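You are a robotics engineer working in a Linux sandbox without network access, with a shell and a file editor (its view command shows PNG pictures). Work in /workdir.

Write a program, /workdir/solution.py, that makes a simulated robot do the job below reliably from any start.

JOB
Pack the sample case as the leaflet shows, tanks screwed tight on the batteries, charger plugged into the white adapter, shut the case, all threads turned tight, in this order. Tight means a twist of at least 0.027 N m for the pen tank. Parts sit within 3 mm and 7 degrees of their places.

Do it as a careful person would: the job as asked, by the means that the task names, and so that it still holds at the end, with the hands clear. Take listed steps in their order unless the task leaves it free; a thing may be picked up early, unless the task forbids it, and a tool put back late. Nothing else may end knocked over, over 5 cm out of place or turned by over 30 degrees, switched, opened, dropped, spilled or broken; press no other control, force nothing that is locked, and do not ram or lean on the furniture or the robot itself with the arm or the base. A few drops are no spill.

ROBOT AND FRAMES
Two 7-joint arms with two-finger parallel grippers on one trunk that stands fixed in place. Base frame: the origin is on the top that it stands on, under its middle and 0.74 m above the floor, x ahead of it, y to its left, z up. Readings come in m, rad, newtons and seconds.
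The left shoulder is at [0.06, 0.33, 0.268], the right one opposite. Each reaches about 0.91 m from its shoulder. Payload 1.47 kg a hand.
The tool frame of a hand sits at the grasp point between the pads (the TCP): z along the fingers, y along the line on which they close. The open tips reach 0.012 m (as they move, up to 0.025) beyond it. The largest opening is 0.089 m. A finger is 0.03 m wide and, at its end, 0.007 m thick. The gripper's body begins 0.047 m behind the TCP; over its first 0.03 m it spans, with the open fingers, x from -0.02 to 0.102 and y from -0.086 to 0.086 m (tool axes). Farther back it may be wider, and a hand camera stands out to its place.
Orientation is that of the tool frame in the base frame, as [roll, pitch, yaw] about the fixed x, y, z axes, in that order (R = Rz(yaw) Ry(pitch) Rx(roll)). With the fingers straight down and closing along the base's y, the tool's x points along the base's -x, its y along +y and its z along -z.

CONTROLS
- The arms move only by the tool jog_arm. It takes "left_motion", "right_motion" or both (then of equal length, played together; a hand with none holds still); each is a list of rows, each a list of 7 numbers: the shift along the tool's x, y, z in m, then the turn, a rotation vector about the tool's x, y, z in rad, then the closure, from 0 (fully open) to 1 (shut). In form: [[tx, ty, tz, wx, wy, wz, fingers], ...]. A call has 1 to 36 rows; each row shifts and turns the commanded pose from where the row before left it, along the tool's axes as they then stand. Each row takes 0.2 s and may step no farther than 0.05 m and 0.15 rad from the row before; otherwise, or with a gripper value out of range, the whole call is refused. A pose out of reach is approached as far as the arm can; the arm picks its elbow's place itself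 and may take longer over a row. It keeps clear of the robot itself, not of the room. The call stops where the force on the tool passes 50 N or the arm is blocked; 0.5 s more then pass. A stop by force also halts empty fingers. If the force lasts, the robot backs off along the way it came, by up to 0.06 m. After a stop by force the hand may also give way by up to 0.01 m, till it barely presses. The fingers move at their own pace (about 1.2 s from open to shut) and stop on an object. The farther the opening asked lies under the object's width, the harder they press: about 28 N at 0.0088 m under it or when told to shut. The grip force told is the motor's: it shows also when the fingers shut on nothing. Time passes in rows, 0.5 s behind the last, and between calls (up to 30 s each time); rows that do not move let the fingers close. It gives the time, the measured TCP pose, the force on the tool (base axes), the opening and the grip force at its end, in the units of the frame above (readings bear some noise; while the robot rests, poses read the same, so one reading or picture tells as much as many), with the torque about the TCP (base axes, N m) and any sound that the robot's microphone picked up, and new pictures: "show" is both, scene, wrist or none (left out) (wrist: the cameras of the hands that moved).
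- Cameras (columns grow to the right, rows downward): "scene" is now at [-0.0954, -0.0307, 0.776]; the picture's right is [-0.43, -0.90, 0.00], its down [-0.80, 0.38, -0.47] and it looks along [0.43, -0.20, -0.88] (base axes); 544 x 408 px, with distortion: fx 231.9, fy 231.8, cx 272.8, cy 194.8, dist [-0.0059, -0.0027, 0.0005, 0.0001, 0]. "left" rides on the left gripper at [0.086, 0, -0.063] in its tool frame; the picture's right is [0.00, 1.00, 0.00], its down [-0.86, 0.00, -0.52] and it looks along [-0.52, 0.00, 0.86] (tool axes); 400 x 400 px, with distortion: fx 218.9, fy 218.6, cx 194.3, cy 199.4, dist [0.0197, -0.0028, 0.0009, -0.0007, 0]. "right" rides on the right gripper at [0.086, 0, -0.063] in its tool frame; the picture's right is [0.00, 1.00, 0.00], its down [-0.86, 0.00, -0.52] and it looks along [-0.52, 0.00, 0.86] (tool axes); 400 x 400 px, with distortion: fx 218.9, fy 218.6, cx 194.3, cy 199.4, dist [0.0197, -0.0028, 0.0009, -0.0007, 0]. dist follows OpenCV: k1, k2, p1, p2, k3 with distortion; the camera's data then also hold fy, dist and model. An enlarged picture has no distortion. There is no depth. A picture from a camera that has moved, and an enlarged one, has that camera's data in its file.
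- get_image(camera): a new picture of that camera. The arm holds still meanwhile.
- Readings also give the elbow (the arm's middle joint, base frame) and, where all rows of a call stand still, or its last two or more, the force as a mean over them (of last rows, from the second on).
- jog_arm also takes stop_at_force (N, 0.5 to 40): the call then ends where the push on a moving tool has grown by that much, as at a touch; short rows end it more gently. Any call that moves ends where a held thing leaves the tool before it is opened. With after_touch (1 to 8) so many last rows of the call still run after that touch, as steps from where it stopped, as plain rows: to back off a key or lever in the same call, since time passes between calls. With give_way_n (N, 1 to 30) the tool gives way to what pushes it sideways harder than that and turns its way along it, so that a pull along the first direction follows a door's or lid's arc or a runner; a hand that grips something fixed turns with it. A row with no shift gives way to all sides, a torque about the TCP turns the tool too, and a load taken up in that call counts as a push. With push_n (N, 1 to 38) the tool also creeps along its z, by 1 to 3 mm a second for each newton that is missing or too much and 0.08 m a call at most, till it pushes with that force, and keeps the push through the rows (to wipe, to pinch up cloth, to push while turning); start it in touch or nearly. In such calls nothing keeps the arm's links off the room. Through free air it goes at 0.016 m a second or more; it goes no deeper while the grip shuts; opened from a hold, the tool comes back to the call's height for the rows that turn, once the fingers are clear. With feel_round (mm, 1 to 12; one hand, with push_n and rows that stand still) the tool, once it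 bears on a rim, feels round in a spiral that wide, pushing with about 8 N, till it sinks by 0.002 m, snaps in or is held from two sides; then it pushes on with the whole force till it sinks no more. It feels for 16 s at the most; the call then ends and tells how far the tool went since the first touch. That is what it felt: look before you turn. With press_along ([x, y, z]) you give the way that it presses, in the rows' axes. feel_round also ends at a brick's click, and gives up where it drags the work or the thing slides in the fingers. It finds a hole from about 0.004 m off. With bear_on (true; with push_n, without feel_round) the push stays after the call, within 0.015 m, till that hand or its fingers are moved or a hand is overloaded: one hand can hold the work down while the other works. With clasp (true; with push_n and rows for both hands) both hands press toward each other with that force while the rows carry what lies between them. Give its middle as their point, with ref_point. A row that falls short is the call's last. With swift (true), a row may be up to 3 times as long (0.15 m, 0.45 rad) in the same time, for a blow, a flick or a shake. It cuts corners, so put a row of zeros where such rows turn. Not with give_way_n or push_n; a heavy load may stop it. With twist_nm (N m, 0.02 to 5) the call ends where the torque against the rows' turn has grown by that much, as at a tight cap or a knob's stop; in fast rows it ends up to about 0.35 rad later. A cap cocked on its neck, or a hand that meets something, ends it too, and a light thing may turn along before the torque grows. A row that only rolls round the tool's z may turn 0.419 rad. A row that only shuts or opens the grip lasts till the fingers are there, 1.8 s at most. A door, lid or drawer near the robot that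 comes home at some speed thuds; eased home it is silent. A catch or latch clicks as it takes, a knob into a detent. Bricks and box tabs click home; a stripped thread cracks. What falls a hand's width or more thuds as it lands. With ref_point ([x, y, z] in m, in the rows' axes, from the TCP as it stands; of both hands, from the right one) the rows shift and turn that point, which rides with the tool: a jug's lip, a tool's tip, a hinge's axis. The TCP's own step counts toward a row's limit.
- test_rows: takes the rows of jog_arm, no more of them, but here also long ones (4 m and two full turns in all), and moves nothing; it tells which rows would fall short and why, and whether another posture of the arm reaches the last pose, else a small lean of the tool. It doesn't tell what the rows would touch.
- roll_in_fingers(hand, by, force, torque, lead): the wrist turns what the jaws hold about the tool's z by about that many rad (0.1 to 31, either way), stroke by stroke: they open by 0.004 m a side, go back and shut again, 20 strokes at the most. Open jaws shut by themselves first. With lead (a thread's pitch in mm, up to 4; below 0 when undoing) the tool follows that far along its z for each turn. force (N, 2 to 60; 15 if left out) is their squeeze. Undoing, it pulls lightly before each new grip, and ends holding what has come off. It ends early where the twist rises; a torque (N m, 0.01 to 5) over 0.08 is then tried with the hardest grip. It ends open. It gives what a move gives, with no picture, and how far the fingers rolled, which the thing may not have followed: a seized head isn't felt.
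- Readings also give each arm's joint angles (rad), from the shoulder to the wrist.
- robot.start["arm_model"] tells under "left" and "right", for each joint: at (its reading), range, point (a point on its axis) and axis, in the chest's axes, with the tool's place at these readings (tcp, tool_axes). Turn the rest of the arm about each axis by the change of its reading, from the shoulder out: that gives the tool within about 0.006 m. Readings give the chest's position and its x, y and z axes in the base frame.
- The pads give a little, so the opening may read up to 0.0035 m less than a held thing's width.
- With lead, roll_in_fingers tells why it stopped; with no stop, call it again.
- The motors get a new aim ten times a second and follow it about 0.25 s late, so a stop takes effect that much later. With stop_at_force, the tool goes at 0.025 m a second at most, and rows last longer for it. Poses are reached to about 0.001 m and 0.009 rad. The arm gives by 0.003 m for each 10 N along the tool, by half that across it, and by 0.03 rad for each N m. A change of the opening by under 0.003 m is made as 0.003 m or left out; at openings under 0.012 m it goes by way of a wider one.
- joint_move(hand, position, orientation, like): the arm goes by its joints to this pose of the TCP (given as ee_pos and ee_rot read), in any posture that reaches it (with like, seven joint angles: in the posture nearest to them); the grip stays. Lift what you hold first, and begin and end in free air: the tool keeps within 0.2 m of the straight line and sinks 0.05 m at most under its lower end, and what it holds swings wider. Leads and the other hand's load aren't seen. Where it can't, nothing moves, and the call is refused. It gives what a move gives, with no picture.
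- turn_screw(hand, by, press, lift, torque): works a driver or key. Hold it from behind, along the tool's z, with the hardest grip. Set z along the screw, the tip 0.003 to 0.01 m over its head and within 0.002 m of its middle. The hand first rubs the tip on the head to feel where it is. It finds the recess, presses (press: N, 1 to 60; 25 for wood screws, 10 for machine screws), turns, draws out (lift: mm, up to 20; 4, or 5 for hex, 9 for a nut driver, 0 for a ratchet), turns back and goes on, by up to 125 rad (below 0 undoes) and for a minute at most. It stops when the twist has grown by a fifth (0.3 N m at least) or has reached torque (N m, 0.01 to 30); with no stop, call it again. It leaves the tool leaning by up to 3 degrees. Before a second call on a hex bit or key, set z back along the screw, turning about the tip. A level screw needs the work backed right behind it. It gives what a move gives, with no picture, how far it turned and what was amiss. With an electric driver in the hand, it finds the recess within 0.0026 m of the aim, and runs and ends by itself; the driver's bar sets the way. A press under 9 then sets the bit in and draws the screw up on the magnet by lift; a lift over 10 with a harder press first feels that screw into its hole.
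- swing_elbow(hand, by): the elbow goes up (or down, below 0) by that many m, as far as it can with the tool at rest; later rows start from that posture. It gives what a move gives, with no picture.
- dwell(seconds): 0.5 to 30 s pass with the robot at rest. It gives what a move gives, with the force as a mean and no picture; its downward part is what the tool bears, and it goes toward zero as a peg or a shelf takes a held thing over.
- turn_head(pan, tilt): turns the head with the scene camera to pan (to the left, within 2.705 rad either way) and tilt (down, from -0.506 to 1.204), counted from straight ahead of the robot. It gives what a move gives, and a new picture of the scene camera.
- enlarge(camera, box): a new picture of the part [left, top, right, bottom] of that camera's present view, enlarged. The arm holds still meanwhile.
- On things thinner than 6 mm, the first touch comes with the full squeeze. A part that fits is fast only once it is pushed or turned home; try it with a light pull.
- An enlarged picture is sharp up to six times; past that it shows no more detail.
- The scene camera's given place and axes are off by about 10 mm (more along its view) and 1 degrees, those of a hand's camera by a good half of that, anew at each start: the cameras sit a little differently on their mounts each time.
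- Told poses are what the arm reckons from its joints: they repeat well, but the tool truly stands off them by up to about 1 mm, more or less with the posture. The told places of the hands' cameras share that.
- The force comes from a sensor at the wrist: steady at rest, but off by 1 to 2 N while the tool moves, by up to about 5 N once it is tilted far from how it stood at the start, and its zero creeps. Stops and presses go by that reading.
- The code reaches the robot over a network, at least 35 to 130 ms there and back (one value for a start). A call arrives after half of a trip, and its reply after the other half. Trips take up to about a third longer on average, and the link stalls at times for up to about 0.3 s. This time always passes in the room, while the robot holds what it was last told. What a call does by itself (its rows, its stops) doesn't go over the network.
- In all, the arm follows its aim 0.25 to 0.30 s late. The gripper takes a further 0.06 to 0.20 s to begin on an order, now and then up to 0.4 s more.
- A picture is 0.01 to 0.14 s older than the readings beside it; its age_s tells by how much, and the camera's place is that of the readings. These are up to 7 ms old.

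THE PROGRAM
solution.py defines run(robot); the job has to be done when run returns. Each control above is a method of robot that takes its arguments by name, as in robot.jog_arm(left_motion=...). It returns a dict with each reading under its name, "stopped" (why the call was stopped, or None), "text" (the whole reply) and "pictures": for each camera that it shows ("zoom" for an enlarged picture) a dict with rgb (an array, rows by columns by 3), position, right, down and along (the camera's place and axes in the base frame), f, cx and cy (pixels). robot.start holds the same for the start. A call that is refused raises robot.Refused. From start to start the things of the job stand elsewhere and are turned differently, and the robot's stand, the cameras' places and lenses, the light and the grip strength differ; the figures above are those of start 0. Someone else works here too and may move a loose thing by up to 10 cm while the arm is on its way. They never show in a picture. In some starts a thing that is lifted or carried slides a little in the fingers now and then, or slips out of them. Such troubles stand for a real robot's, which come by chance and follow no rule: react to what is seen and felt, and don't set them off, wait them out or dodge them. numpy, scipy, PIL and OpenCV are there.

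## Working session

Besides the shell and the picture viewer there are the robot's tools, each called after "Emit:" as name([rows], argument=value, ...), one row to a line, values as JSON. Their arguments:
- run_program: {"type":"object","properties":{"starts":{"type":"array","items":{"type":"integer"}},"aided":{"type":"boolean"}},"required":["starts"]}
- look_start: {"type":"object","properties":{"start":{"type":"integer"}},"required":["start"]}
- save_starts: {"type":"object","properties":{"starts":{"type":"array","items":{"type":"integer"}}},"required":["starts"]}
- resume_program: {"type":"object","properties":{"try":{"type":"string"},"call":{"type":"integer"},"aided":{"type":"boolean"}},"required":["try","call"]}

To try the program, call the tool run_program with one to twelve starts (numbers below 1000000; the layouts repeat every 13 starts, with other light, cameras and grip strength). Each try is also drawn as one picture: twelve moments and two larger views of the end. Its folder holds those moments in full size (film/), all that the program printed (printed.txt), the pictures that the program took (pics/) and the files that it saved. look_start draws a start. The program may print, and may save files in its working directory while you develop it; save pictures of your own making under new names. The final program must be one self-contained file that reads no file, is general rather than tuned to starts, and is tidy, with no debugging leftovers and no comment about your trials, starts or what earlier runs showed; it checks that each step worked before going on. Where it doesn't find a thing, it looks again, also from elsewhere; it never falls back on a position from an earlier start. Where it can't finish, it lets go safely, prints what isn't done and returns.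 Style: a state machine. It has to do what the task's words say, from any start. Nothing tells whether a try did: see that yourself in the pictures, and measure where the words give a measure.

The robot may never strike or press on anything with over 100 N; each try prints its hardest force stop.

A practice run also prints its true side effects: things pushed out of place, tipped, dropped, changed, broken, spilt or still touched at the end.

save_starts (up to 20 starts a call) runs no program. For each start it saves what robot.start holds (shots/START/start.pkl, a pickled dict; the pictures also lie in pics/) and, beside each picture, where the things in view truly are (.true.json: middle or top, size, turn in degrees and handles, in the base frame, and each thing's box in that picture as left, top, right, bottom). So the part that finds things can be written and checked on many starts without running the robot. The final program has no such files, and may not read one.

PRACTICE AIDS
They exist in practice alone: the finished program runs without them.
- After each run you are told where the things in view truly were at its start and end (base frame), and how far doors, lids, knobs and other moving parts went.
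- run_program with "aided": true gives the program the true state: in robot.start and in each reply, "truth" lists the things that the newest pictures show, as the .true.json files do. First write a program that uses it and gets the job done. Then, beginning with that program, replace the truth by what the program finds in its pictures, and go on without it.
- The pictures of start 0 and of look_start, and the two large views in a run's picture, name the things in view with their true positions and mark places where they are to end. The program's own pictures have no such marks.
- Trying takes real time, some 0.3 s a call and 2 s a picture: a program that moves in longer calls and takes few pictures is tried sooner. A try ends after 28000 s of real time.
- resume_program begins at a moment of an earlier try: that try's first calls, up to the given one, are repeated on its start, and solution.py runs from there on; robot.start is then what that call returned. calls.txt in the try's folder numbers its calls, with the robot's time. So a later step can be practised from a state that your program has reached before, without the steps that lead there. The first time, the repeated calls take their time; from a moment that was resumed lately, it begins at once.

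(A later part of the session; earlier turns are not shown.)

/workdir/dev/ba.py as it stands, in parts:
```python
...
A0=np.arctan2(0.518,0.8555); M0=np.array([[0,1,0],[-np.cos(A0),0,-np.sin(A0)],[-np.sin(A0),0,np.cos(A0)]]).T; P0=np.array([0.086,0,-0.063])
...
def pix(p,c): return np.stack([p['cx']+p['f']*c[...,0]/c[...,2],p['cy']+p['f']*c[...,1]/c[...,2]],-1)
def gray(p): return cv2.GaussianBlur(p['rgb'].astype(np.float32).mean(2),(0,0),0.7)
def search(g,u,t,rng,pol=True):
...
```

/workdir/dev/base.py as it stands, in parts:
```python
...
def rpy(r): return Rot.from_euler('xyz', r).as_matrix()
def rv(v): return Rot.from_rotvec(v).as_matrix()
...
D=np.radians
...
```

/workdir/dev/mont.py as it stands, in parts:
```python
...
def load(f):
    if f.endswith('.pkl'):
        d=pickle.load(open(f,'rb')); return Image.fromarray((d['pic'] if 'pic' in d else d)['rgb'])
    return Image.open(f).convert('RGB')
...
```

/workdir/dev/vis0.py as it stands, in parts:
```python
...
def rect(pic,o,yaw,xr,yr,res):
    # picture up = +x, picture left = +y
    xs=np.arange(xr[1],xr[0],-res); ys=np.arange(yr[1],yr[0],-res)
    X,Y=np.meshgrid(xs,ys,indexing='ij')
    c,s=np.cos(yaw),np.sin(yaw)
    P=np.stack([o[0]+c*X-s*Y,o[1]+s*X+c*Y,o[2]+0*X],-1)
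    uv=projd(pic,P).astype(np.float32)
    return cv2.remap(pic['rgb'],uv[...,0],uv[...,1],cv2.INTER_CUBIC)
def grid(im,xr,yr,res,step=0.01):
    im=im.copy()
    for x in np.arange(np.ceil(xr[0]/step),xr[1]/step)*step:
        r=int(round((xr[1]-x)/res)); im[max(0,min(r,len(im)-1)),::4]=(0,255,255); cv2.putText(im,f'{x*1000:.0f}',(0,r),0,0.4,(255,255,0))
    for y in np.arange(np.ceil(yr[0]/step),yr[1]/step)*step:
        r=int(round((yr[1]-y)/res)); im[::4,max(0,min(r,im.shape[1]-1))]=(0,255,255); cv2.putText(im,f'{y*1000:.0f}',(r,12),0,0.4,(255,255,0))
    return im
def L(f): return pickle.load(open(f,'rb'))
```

```bash
cd /workdir; cat >> dev/ba.py <<'EOF'
def ztip(w):
    y=0.035465-(0.0887-w)/2
    return 0.012+np.sqrt(0.055**2-y*y)-0.042039
# edges: axis, fixed two coordinates (x, y beyond the pad face, z beyond the tip), span
FE=[(2,[16,7,0],(-14,-5),1),(1,[15,0,-1],(2.8,6.2),1),(0,[0,0,-1],(-11,10),-1),(2,[-15,0,0],(-30,-6),-1),(2,[8,13,0],(-27,-14),1),(1,[6.5,0,-8.5],(10,12),1)]
def finger_samples(w,FE):
    P=[];T=[];B=[]
    for sg in (-1,1):
        for k,(ax,p,(a,b),pol) in enumerate(FE):
            for s in np.linspace(a,b,6 if ax==1 else 10):
                q=np.array(p,float); q[ax]=s; q/=1000
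                P.append([q[0],sg*(q[1]+w/2),q[2]+ztip(w)]); t=np.eye(3)[ax]*[1,sg,1]
                T.append(t*sg*{0:1,1:1,2:-1}[ax]*(pol if ax==2 else 1))
                m=np.zeros((3,3*len(FE)))
                for j in range(3):
                    if j!=ax: m[j,3*k+j]=[1,sg,1][j]
                B.append(m)
    return np.array(P),np.array(T),np.array(B)
EOF
cat > /tmp/t3.py <<'EOF'
exec(open('dev/ba.py').read())
HE=pickle.load(open('/tmp/he.pkl','rb'))
keys=[(s,h) for s in [0,3,7] for h in ['left','right']]
X={k:HE[k+('ee',)][:6].copy() for k in keys}
data={k:[L(f'runs/008_start{k[0]}/{k[1]}_f{n}.pkl') for n in ['0_0','0_1','0.5_0','0.84_0']] for k in keys}
def lin(d,h,x,rng):
    p=d['pic']; w=d['st'][h+'_grip_width']; P,T,B=finger_samples(w,FE)
    t=P0+x[:3];R=M0@rv(x[3:])
    c=(P-t)@R; u=pix(p,c); tt=pix(p,c+1e-4*T@R)-u; tt/=np.linalg.norm(tt,axis=1)[:,None]
    m,n,ok,st=search(gray(p),u,tt,rng)
    r=((u-m)*n).sum(1); dc=p['f']/c[:,2:]*np.c_[n,-(n*c[:,:2]).sum(1)/c[:,2]]
    wt=ok*np.minimum(st/8,1)/(1+(r/max(0.3,rng/3))**2)**2
    return r,wt,np.c_[-dc@R.T,np.cross(dc,c)],np.einsum('ni,nik->nk',dc@R.T,B),u,m,ok
nf=3*len(FE)
for it,rng in enumerate([12,12,10,8,6,4,3,2,2,2,2]):
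    H=np.zeros((nf+36,nf+36));G=np.zeros(nf+36); H[:nf,:nf]=np.eye(nf)*1e6
    rs=[]
    for i,k in enumerate(keys):
        sl=slice(nf+6*i,nf+6*i+6); pw=np.array([1/0.4e-3]*3+[1/1e-3]*3)**2*(1 if it>3 else 100)
        H[sl,sl]+=np.diag(pw); G[sl]+=pw*(X[k]-HE[k+('ee',)][:6])
        for d in data[k]:
            r,w,Jc,Jb,*_=lin(d,k[1],X[k],rng); J=np.zeros((len(r),nf+36));J[:,:nf]=Jb;J[:,sl]=Jc
            w=w*3
            H+=J.T@(J*w[:,None]);G+=J.T@(w*r); rs.append([np.sqrt((w*r*r).sum()/w.sum()),w.sum()/3])
    dx=-np.linalg.solve(H,G)
    FE=[(a,list(np.array(p)+dx[3*k:3*k+3]*1000),s,pol) for k,(a,p,s,pol) in enumerate(FE)]
    for i,k in enumerate(keys): X[k]+=dx[nf+6*i:nf+6*i+6]
print(np.round(np.array(rs).T,2))
for e in FE: print(e[0],np.round(e[1],2))
for k in keys:
    x=X[k].copy()
    for it in range(3):
        H=np.diag([1/5e-3**2]*3+[1/8e-3**2]*3);G=H@x
        for d in data[k]:
            r,w,Jc,*_=lin(d,k[1],x,2); w=w*10;H=H+Jc.T@(Jc*w[:,None]);G=G+Jc.T@(w*r)
        x-=np.linalg.solve(H,G)
    print(k,'joint-HE',np.round(1000*(X[k]-HE[k+('ee',)][:6]),2),'fingers only-HE',np.round(1000*(x-HE[k+('ee',)][:6]),2))
ims=[]
for d in data[keys[1]]:
    r,w,Jc,Jb,u,m,ok=lin(d,keys[1][1],X[keys[1]],2); im=d['pic']['rgb'].copy()
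    for a,ww in zip(u,w): cv2.circle(im,tuple(np.int32(a+.5)),1,(0,255,0) if ww>0.3 else (255,0,0),-1)
    ims.append(im)
Image.fromarray(np.hstack(ims)).save('pics/m1.png')
pickle.dump((FE,X),open('/tmp/fe.pkl','wb'))
EOF
python3 /tmp/t3.py
```

```text
[[ 0.23  0.16  0.29  0.15  0.13  0.21  0.25  0.14  0.22  0.19  0.19  0.35  0.18  0.19  0.18  0.15  0.17  0.26  0.18  0.22  0.23  0.17  0.25  0.19]
 [34.6  38.94 63.32 92.15 40.3  32.95 73.46 94.8  35.85 33.82 79.88 59.25 29.91 36.47 84.21 82.65 40.19 30.01 84.51 78.98 34.71 31.34 74.38 87.74]]
2 [16.05  6.98  0.  ]
1 [15.17  0.   -1.8 ]
0 [ 0.    0.06 -1.57]
2 [-14.56   0.06   0.  ]
2 [ 7.99 13.96  0.  ]
1 [ 5.44  0.   -9.26]
(0, 'left') joint-HE [-0.2  -0.26 -0.51  0.08  0.93  0.17] fingers only-HE [-0.31 -0.36 -0.67  1.86  1.74  0.02]
(0, 'right') joint-HE [-0.19  0.01  0.44 -0.13 -0.48 -1.04] fingers only-HE [-0.14  0.03  0.52 -0.99 -0.73 -1.11]
(3, 'left') joint-HE [ 0.18 -0.06 -0.08  0.23 -0.27  0.11] fingers only-HE [ 0.12  0.02 -0.19  1.41 -0.92  0.27]
(3, 'right') joint-HE [ 0.06  0.07 -0.04  0.06 -0.89 -0.27] fingers only-HE [ 0.05  0.17 -0.07  0.36 -1.77 -0.21]
(7, 'left') joint-HE [ 0.17 -0.12  0.54  0.89  0.04  0.11] fingers only-HE [-0.03 -0.14  0.28  3.52  0.18  0.13]
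(7, 'right') joint-HE [-0.03 -0.13 -0.35  0.64 -0.62 -0.89] fingers only-HE [-0.23 -0.11 -0.63  3.74 -0.87 -1.1 ]
```

View /workdir/pics/m1.png

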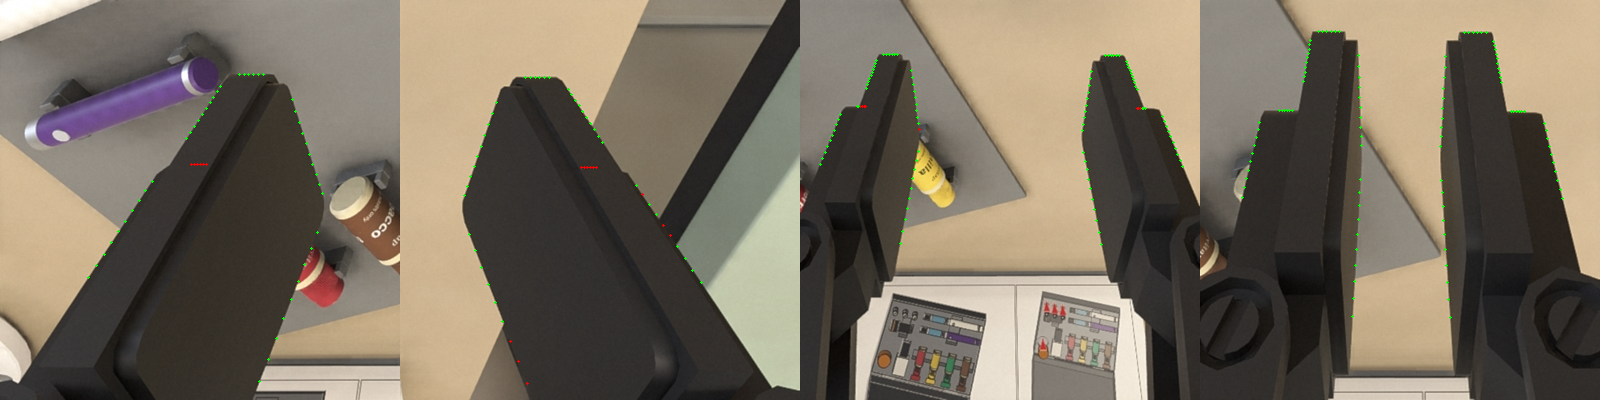

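```bash
cd /workdir
cat > /tmp/t4.py <<'EOF'
exec(open('dev/ba.py').read())
views,RE,CI=pickle.load(open('/tmp/views.pkl','rb'))
def wall(v,fn,a,b):
    s=np.arange(a,b,0.1); dz=np.arange(-3,27,0.05)
    S,Z=np.meshgrid(s,dz); x,y=fn(S)
    P=np.stack([x+0*S,y+0*S,-Z],-1)/1000
    u=pix(v['d']['pic'],(P-v['t'])@v['R']).astype(np.float32)
    g=cv2.remap(gray(v['d']['pic']),u[...,0],u[...,1],cv2.INTER_CUBIC).mean(1)
    d=np.gradient(cv2.GaussianBlur(g[:,None],(0,0),2).ravel())*20
    a=np.abs(d); k=[i for i in range(1,len(d)-1) if a[i]>a[i-1] and a[i]>=a[i+1] and a[i]>3.5]
    return ' '.join(f'{dz[i]:.1f}({d[i]:.0f})' for i in k)
W=dict(pen=(lambda s:(RE['penA'][0],s),0,25),pslot=(lambda s:(RE['pslot'][0],s),-56,-48),carh=(lambda s:(RE['carh'][0],s),93,100),carb=(lambda s:(RE['carb'][0],s),54,58),cslot=(lambda s:(RE['cslot'][0],s),68,74),
adp=(lambda s:(RE['adp'][0],s),50,62),cap=(lambda s:(RE['c0'][0],s),10,17),bslot=(lambda s:(RE['bslot'][0],s),-8,-3),tin=(lambda s:(CI['tin'][0]-np.sqrt(CI['tin'][2]**2-s*s),CI['tin'][1]+s),-8,-2),
coil=(lambda s:(CI['k2'][0]-np.sqrt(CI['k2'][2]**2-s*s),CI['k2'][1]+s),-1.5,1.5))
for k,(fn,a,b) in W.items():
    for v in views:
        if v['s']!=3 and v['n'] in (('c0',) if k in('adp','tin','cap','bslot') else ('c2',)) and v['w']>60: print(k,v['s'],v['h'],wall(v,fn,a,b))
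W=dict(chg=(lambda s:(s,RE['chg'][2]),-20,-8),bot=(lambda s:(s,RE['b0'][2]),-16,-11),adp=(lambda s:(s,RE['adp'][2]),-50,-40))
for k,(fn,a,b) in W.items():
    for v in views:
        if v['s']!=3 and v['n'] in ('c3','c4') and v['h']=='left' and v['w']>60: print(k,v['s'],v['n'],wall(v,fn,a,b))
EOF
python3 /tmp/t4.py
```

```text
pen 0 left -1.8(5) 0.0(-36) 7.7(20) 10.5(5) 11.1(5)
pen 0 right -1.5(6) -0.3(-31) 0.2(-34) 0.9(-12) 7.3(12) 7.9(18) 8.5(12) 9.3(5) 10.1(5) 10.8(5) 11.6(5) 12.3(5) 23.7(4) 24.0(4) 24.5(4)
pen 7 left -1.6(6) -0.1(-57) 2.2(-6) 6.1(-4) 7.6(27) 12.0(6) 12.5(6)
pen 7 right -1.6(7) 0.0(-44) 1.3(4) 6.5(4) 7.8(27) 10.9(4) 12.6(4) 13.4(4) 14.1(5) 14.8(4)
pslot 0 left 
pslot 0 right 
pslot 7 left 
pslot 7 right 
carh 0 left 0.1(-23) 1.3(-5) 3.0(-5) 3.6(-5) 4.1(-4) 10.3(10) 10.8(11) 11.4(5) 14.0(5) 14.6(5) 15.3(5) 15.9(5) 16.6(6) 17.2(5) 17.9(4)
carh 0 right -0.2(-25) 0.2(-18) 0.9(-5) 2.6(-4) 3.2(-5) 3.7(-4) 10.5(11) 10.9(13) 11.5(6) 14.1(5) 14.7(4) 16.1(5) 16.7(5) 17.3(4)
carh 7 left -1.3(5) -0.1(-36) 2.2(-5) 2.8(-4) 10.7(13) 13.4(4) 14.1(4) 16.2(4) 16.9(4) 23.4(4) 25.1(4)
carh 7 right -0.2(-48) 10.8(5) 12.2(5) 12.8(7) 13.5(6) 14.2(6) 14.8(5) 17.5(4) 18.2(5) 18.9(4) 21.7(4) 22.4(4) 24.6(4)
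carb 0 left -1.3(6) 0.2(-52) 1.4(-9) 2.0(-5) 2.5(-4) 3.1(-4) 5.5(-4) 6.0(-4) 7.9(8) 8.4(6) 10.4(5) 11.0(7) 11.6(7) 12.2(6) 12.9(5) 16.8(4) 17.5(4)
carb 0 right -2.0(4) -1.4(8) 0.0(-55) 1.9(-4) 2.4(-6) 3.0(-5) 8.2(17) 12.7(4) 13.3(4) 19.3(4)
carb 7 left -1.4(6) -0.2(-50) 0.9(-4) 2.1(-8) 2.7(-5) 8.0(13) 9.9(4) 10.6(4) 14.0(4) 14.6(4) 20.4(5)
carb 7 right -1.4(6) -0.3(-55) 0.0(-54) 0.7(-15) 1.4(-6) 1.9(-6) 2.5(-5) 8.1(17) 8.5(16) 9.3(5) 10.6(5) 11.2(5) 11.8(4) 14.5(4) 15.2(4)
cslot 0 left -0.1(-38) 0.3(-30) 1.0(-10) 1.6(-4) 3.8(-4) 11.5(5) 14.1(4) 14.7(5) 15.3(4) 16.0(5) 16.6(7) 17.2(5) 18.6(4) 20.6(4) 21.2(5) 21.9(5) 22.6(5) 24.7(4)
cslot 0 right -2.8(4) -0.0(-47) 11.6(6) 15.3(4) 17.3(5) 17.8(5) 18.5(4) 20.5(4) 21.2(4) 21.8(5) 22.5(6) 23.2(5) 23.9(4)
cslot 7 left -1.2(8) -0.2(-43) 2.9(-4) 3.5(-5) 11.4(5) 14.6(4) 15.3(5) 16.0(6) 16.6(4) 23.1(4) 23.8(4)
cslot 7 right -1.2(4) 0.0(-45) 0.9(-10) 1.6(-4) 2.0(-5) 2.7(-4) 3.2(-4) 11.7(8) 12.4(7) 13.0(4) 14.4(4) 14.9(5) 15.6(4) 23.1(4) 23.8(4) 24.5(5) 25.2(4)
adp 0 left 
adp 0 right 5.6(-10) 6.7(50) 7.9(-10)
adp 7 left 
adp 7 right 0.3(-10) 1.4(51) 2.5(-10)
cap 0 left -2.8(11) -0.8(-21) 0.2(-24) 1.3(-13) 2.4(-4)
cap 0 right 0.9(-16) 2.0(78) 3.1(-16) 10.3(5) 11.3(5)
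cap 7 left -2.7(18) -0.3(-28) 4.4(-4) 7.4(8)
cap 7 right -2.8(73) -2.0(-15) 0.1(-15) 1.1(-6)
bslot 0 left 
bslot 0 right -1.4(-11) -0.4(-27) 0.5(-25) 1.6(-6) 10.4(5) 11.5(15) 12.2(12) 12.4(13)
bslot 7 left 
bslot 7 right -0.1(-27) 0.7(-19) 4.2(-4) 11.1(12) 12.0(13) 13.2(5)
tin 0 left 0.1(-16) 7.0(4)
tin 0 right -2.8(45) -1.9(-13) -0.0(-27) 6.8(8) 26.6(4)
tin 7 left -0.2(-19) 6.5(6)
tin 7 right -0.2(-25) 6.5(10)
coil 0 left 0.1(-59) 1.4(-6) 7.7(15) 26.7(6)
coil 0 right -1.8(5) -0.1(-60) 1.3(-5) 7.6(11)
coil 7 left -1.4(11) -0.2(-68) 2.6(-4) 3.3(-4) 7.7(14) 9.0(-4) 26.1(17) 26.7(30)
coil 7 right -1.5(7) -0.3(-60) 0.9(-13) 1.7(-7) 2.3(-5) 7.5(15)
chg 0 c3 0.1(-27) 0.2(-27) 6.3(10) 12.8(6)
chg 0 c4 0.1(-36) 6.5(12) 11.8(5)
chg 7 c3 -0.1(-42) 6.5(15) 12.9(6) 14.2(5) 15.3(5)
chg 7 c4 -1.8(5) -0.1(-54) 6.4(17) 11.8(5) 12.5(5)
bot 0 c3 -2.7(6) 0.2(-40) 7.0(16) 7.2(16) 8.7(15)
bot 0 c4 -1.9(4) 0.1(-52) 3.2(-6) 3.8(-5) 7.0(4) 7.8(8) 8.8(12) 9.6(19) 10.3(19) 11.1(13) 12.0(10) 12.9(8) 13.8(7) 14.7(8) 15.5(7) 16.3(6) 17.2(5)
bot 7 c3 -2.3(9) -0.1(-63) 6.0(18) 8.9(18) 9.5(19)
bot 7 c4 -2.0(5) -1.4(9) -0.0(-68) 1.4(4) 3.1(-4) 4.1(-4) 4.9(-4) 7.3(5) 8.2(9) 9.3(18) 10.0(25) 10.8(19) 11.8(9) 12.7(8) 13.6(9) 14.5(8) 15.4(8) 16.3(6)
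adp 0 c3 0.1(-28) 7.8(5) 16.3(4) 16.6(4) 22.7(5)
adp 0 c4 11.0(5) 11.7(4) 11.9(4) 12.7(4) 12.9(4) 15.3(4) 15.5(4) 15.8(4) 16.1(4) 16.3(4) 16.5(4) 17.3(5) 18.0(6) 18.2(6) 18.5(6) 19.0(7) 20.0(7) 20.9(7) 22.1(7) 23.1(7) 24.0(7) 24.2(7)
adp 7 c3 -0.2(-42) 7.8(6) 11.3(5) 17.0(7) 23.2(5) 23.5(5) 23.7(5)
adp 7 c4 -1.3(5) 11.1(6) 13.1(4) 13.6(4) 17.4(7) 20.5(8) 21.1(7) 21.4(7)
```

```bash
cd /workdir
cp /tmp/fe.pkl /tmp/he.pkl /tmp/views.pkl dev/; cat > /tmp/t5.py <<'EOF'
exec(open('dev/ba.py').read())
FE,X=pickle.load(open('dev/fe.pkl','rb'))
def cal(n,h):
    d=L(f'runs/006_start0/{n}.pkl'); p=dict(d['pic']); x=X[0,h]
    R=rpy(d['st'][h+'_ee_rot']); p['position']=np.array(d['st'][h+'_ee_pos'])+R@(P0+x[:3]); Rc=R@M0@rv(x[3:])
    p['right'],p['down'],p['along']=Rc.T; return p
def strip(n,h,o,yaw,half=(0.018,0.044),res=0.0001):
    p=cal(n,h); xr=(-half[0],half[0]);yr=(-half[1],half[1])
    im=rect(p,o,D(yaw),xr,yr,res); im=np.uint8(255*(im/255)**0.7)
    return grid(im,xr,yr,res,0.005)[:360,:880]
a=[strip('tank0','left',[0.373,-0.016,0.0205],3),strip('car0','left',[0.169,0.054,0.0205],3),strip('chg0','left',[0.253,-0.04,0.0255],93),strip('coil0','left',[0.235,0.074,0.0305],3)]
b=[strip('bat0','right',[0.311,-0.514,0.0215],23),strip('bot0','right',[0.183,-0.625,0.0215],113),strip('adp0','left',[0.179,-0.044,0.0315],93),strip('tin0','left',[0.322,0.093,0.024],3)]
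Image.fromarray(np.hstack([np.vstack(a),np.vstack(b)])).save('pics/m1.png')
EOF
python3 /tmp/t5.py
```

```text
(no output)
```

View /workdir/pics/m1.png

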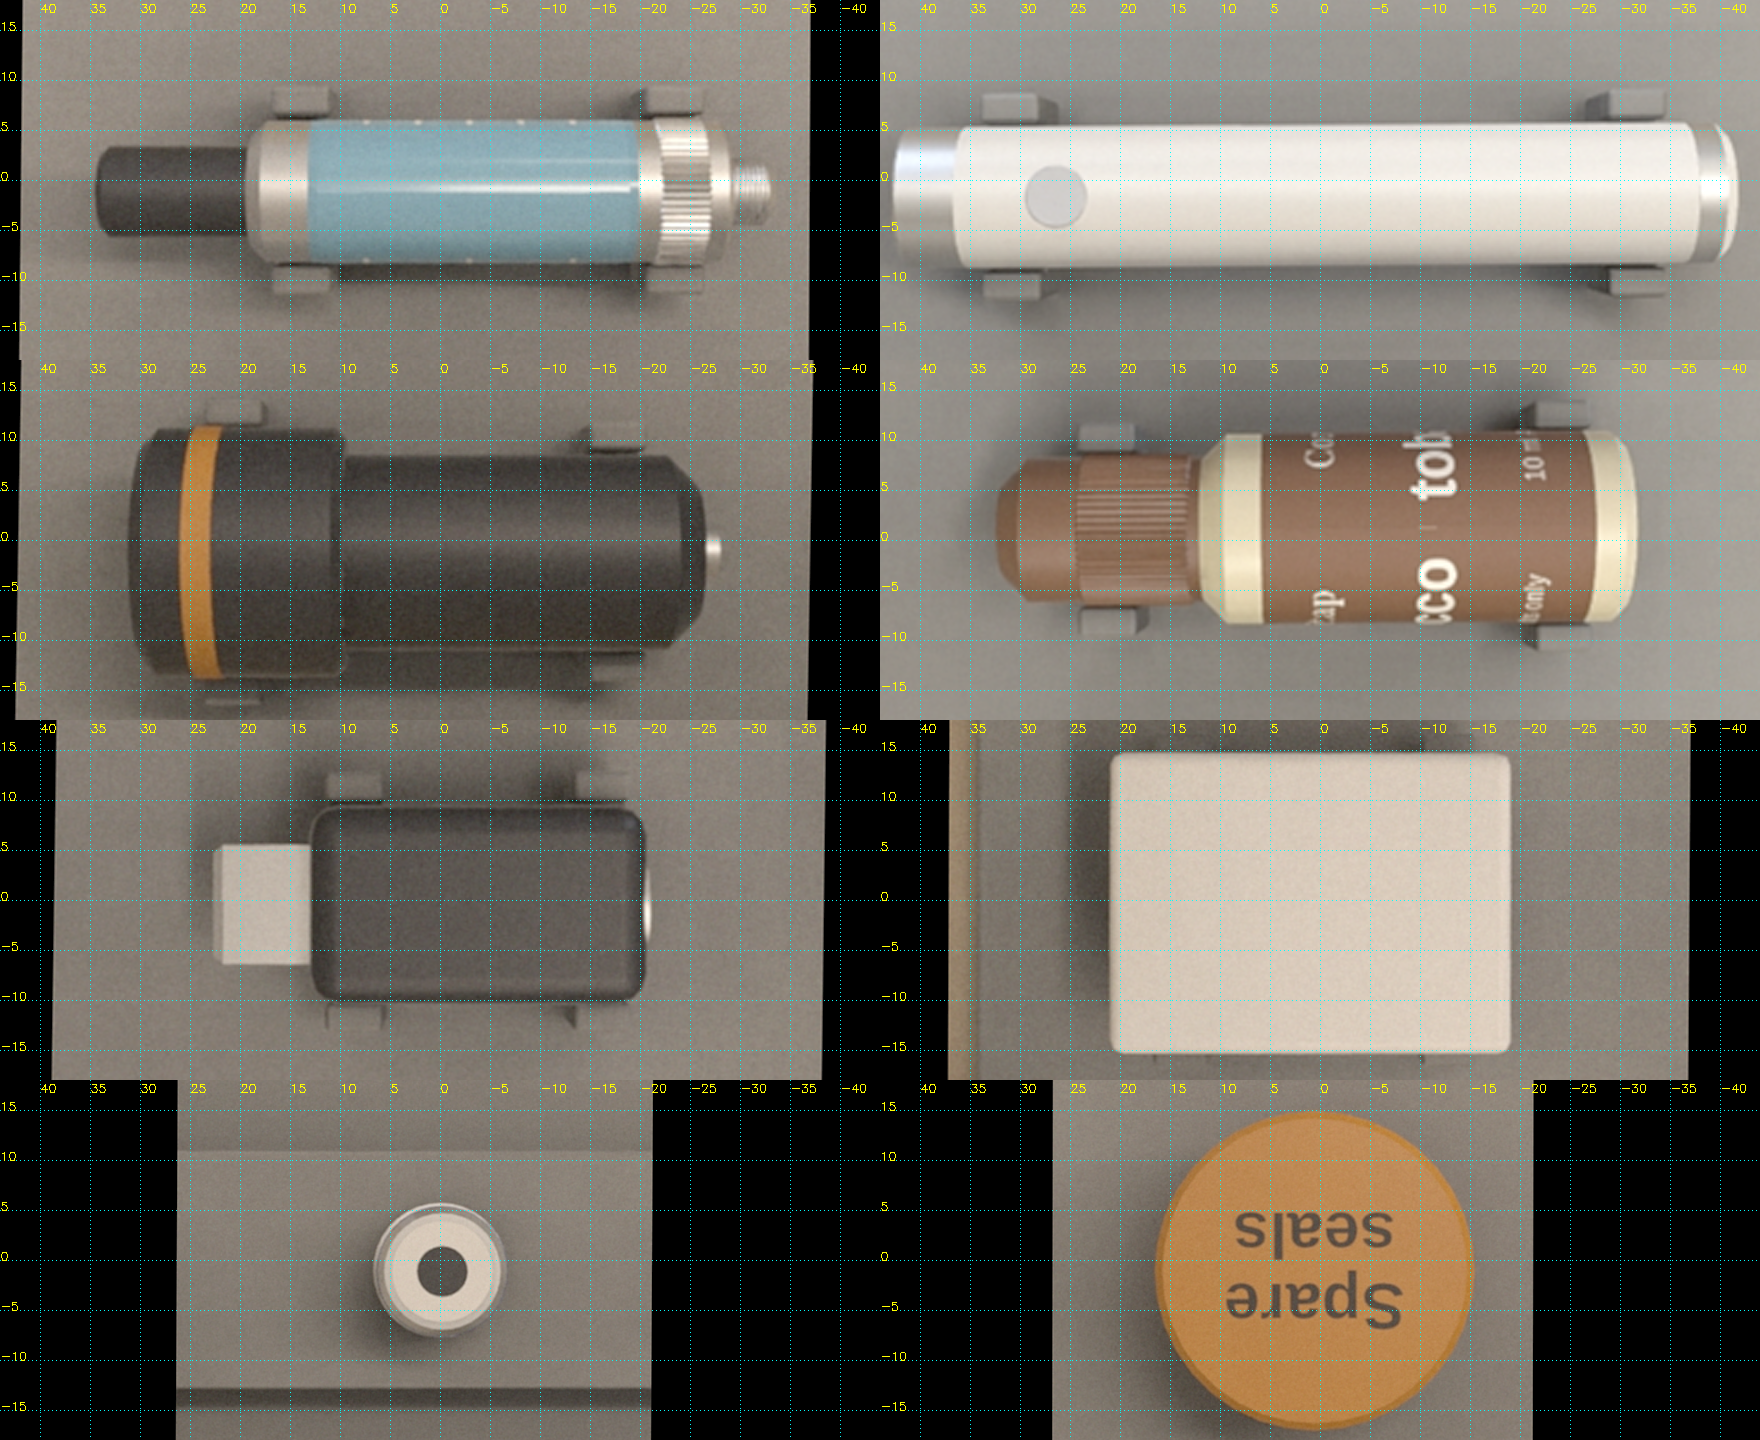

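```bash
cd /workdir && ls && cat dev/base.py dev/kin.py dev/util.py
```

```text
dev
pics
runs
shots
solution.py
start0
import numpy as np, pickle, os, json
from scipy.spatial.transform import Rotation as Rot
np.set_printoptions(precision=4, suppress=True, linewidth=160)
def rpy(r): return Rot.from_euler('xyz', r).as_matrix()
def rv(v): return Rot.from_rotvec(v).as_matrix()
def log(R): return Rot.from_matrix(R).as_rotvec()
def Rz(a): return rv([0,0,a])
def Ry(a): return rv([0,a,0])
def Rx(a): return rv([a,0,0])
D=np.radians
def down(yaw, lean=0.0):
    # tool x heading = yaw ; lean>0 tips fingers toward -x_tool (the way the camera looks)
    return Rz(yaw)@Rx(np.pi)@Ry(-lean)
class Bot:
    def __init__(s, robot):
        s.r=robot; s.st=robot.start; s.grip={'left':0.,'right':0.}; s.n=0; s.cmd={h:s.pose(h) for h in s.grip}
    def pose(s,h): return np.array(s.st[h+'_ee_pos']), rpy(s.st[h+'_ee_rot'])
    def call(s,name,**k):
        r=getattr(s.r,name)(**k)
        if 'left_ee_pos' in r: s.st=r
        if r.get('stopped'): print('STOP',name,r['stopped'])
        return r
    def rows(s,h,p,R,step=0.04,astep=0.14,p0=None,R0=None):
        if p0 is None: p0,R0=s.cmd[h]
        w=log(R0.T@R); d=np.array(p)-p0
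        n=int(max(1,np.ceil(np.linalg.norm(d)/step),np.ceil(np.linalg.norm(w)/astep)))
        out=[];Rc=R0
        for i in range(n):
            out.append([*map(float,Rc.T@d/n),*map(float,w/n),s.grip[h]]); Rc=Rc@rv(w/n)
        return out
    def move(s,h,p,R,step=0.04,astep=0.14,quiet=False,**k):
        rows=s.rows(h,p,R,step,astep)
        for i in range(0,len(rows),36):
            r=s.call('jog_arm',**{h+'_motion':rows[i:i+36]},**k)
            if r['stopped']: break
        s.cmd[h]=(np.array(p,float),R) if not (r['stopped'] or any('out of reach' in x for x in r)) else s.pose(h)
        for x in r:
            if 'out of reach' in x: print(x,r[x])
        p1,R1=s.pose(h)
        if not quiet: print('move',h,np.array(p),'err',(p1-p)*1000,np.degrees(log(R1@R.T)),'q',r[h+'_joint angles'],'F',r[h+'_wrist_force'])
        return r
    def shot(s,cam,name,box=None):
        r=s.call('get_image',camera=cam) if box is None else s.call('enlarge',camera=cam,box=box)
        pic=r['pictures'][cam if box is None else 'zoom']
        pickle.dump(dict(pic=pic,st={k:v for k,v in s.st.items() if k!='pictures'},truth=r.get('truth'),cmd=dict(s.cmd)),open(name+'.pkl','wb'))
        return pic
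class Kin:
    def __init__(s, start, h):
        m=start['arm_model'][h]
        s.o=np.array(start['chest position']); 
        s.at=np.array(m['at']); s.rng=np.array(m['range'])
        s.pt=np.array(m['point'])+s.o; s.ax=np.array(m['axis']); s.ax/=np.linalg.norm(s.ax,axis=1)[:,None]
        s.tcp=np.array(m['tcp'])+s.o; s.R0=Rot.from_matrix(np.array(m['tool_axes']).T).as_matrix()
        s.sg=1 if h=='right' else -1
    def fk(s,q):
        R=np.eye(3); t=np.zeros(3); P=[];A=[]
        for i in range(7):
            P.append(R@s.pt[i]+t); A.append(R@s.ax[i])
            Ri=rv(s.ax[i]*(q[i]-s.at[i]))
            t=t+R@(s.pt[i]-Ri@s.pt[i]); R=R@Ri
        return R@s.tcp+t, R@s.R0, np.array(P), np.array(A)
    def ik(s,p,R,q0,it=100,w3=0.3):
        q=np.array(q0,float)
        for k in range(it):
            pp,RR,P,A=s.fk(q)
            e=np.r_[p-pp,0.3*log(R@RR.T)]
            J=np.vstack([np.cross(A,pp-P).T,0.3*A.T])
            Ji=J.T@np.linalg.inv(J@J.T+1e-4*np.eye(6))
            g=np.zeros(7); g[2]=-w3*q[2]
            dq=Ji@e+(np.eye(7)-np.linalg.pinv(J)@J)@g*(k<it-15)
            dq*=min(1,0.3/max(1e-9,np.abs(dq).max()))
            q=np.clip(q+dq,s.rng[:,0]+0.02,s.rng[:,1]-0.02)
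        return q,np.linalg.norm(e)
    def plan(s,p,R):
        p=np.array(p,float)
        d=p-s.pt[0]; a=np.arctan2(d[1],d[0]); yaw=np.arctan2(R[1,0],R[0,0]) if abs(R[2,0])<0.9 else np.arctan2(R[1,1],R[0,1])+np.pi/2
        q7=(a-yaw+np.pi)%(2*np.pi)-np.pi
        return s.ik(p,R,[s.sg*a,-0.2,0,1.0,0,1.2,s.sg*q7])
def jmove(b,h,p,R,q=None):
    k=Kin(b.r.start,h)
    if q is None:
        q,e=k.plan(p,R)
    try:
        r=b.call('joint_move',hand=h,position=list(map(float,p)),orientation=list(map(float,Rot.from_matrix(R).as_euler('xyz'))),like=list(map(float,q)))
        p1,R1=b.pose(h); b.cmd[h]=(np.array(p,float),R)
        if 0: print('jmove',h,np.array(p),'err',(p1-p)*1000,np.degrees(log(R1@R.T)),'like',q,'q',r[h+'_joint angles'],'t',r['t'])
        return r
    except b.r.Refused as e:
        print('REFUSED',p,q,e)
CAMP=np.array([0.086,0,-0.063]); CAMA=np.arctan2(0.5161,0.8565)
def proj(pic,P):
    d=np.atleast_2d(P)-pic['position']
    z=d@pic['along']
    return np.c_[pic['cx']+pic['f']*(d@pic['right'])/z, pic['cy']+pic['f']*(d@pic['down'])/z]
def view_pose(target,yaw,off,dist):
    # camera's axis through target; off = angle of the view from the vertical (camera on the yaw side)
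    R=down(yaw,off-CAMA)
    al=R@np.array([-np.sin(CAMA),0,np.cos(CAMA)])
    return np.array(target)-dist*al-R@CAMP,R
def zoom_at(b,h,P,size,name):
    p,R=b.pose(h)
    c=R.T@(np.array(P)-p)-CAMP
    z=c@[-np.sin(CAMA),0,np.cos(CAMA)]
    u=194.3+218.9*c[1]/z; v=199.4+218.9*(c@[-np.cos(CAMA),0,-np.sin(CAMA)])/z
    r=max(33,218.9*size/2/z)
    u=np.clip(u,r,400-r);v=np.clip(v,r,400-r)
    return b.shot(h,name,[int(u-r),int(v-r),int(u-r)+int(2*r),int(v-r)+int(2*r)])
def setgrip(b,h,c):
    b.grip[h]=c
    r=b.call('jog_arm',**{h+'_motion':[[0,0,0,0,0,0,c]]})
    if 0: print('grip',h,c,r[h+'_grip_width'],r[h+'_finger_force'],r['t'])
    return r
```

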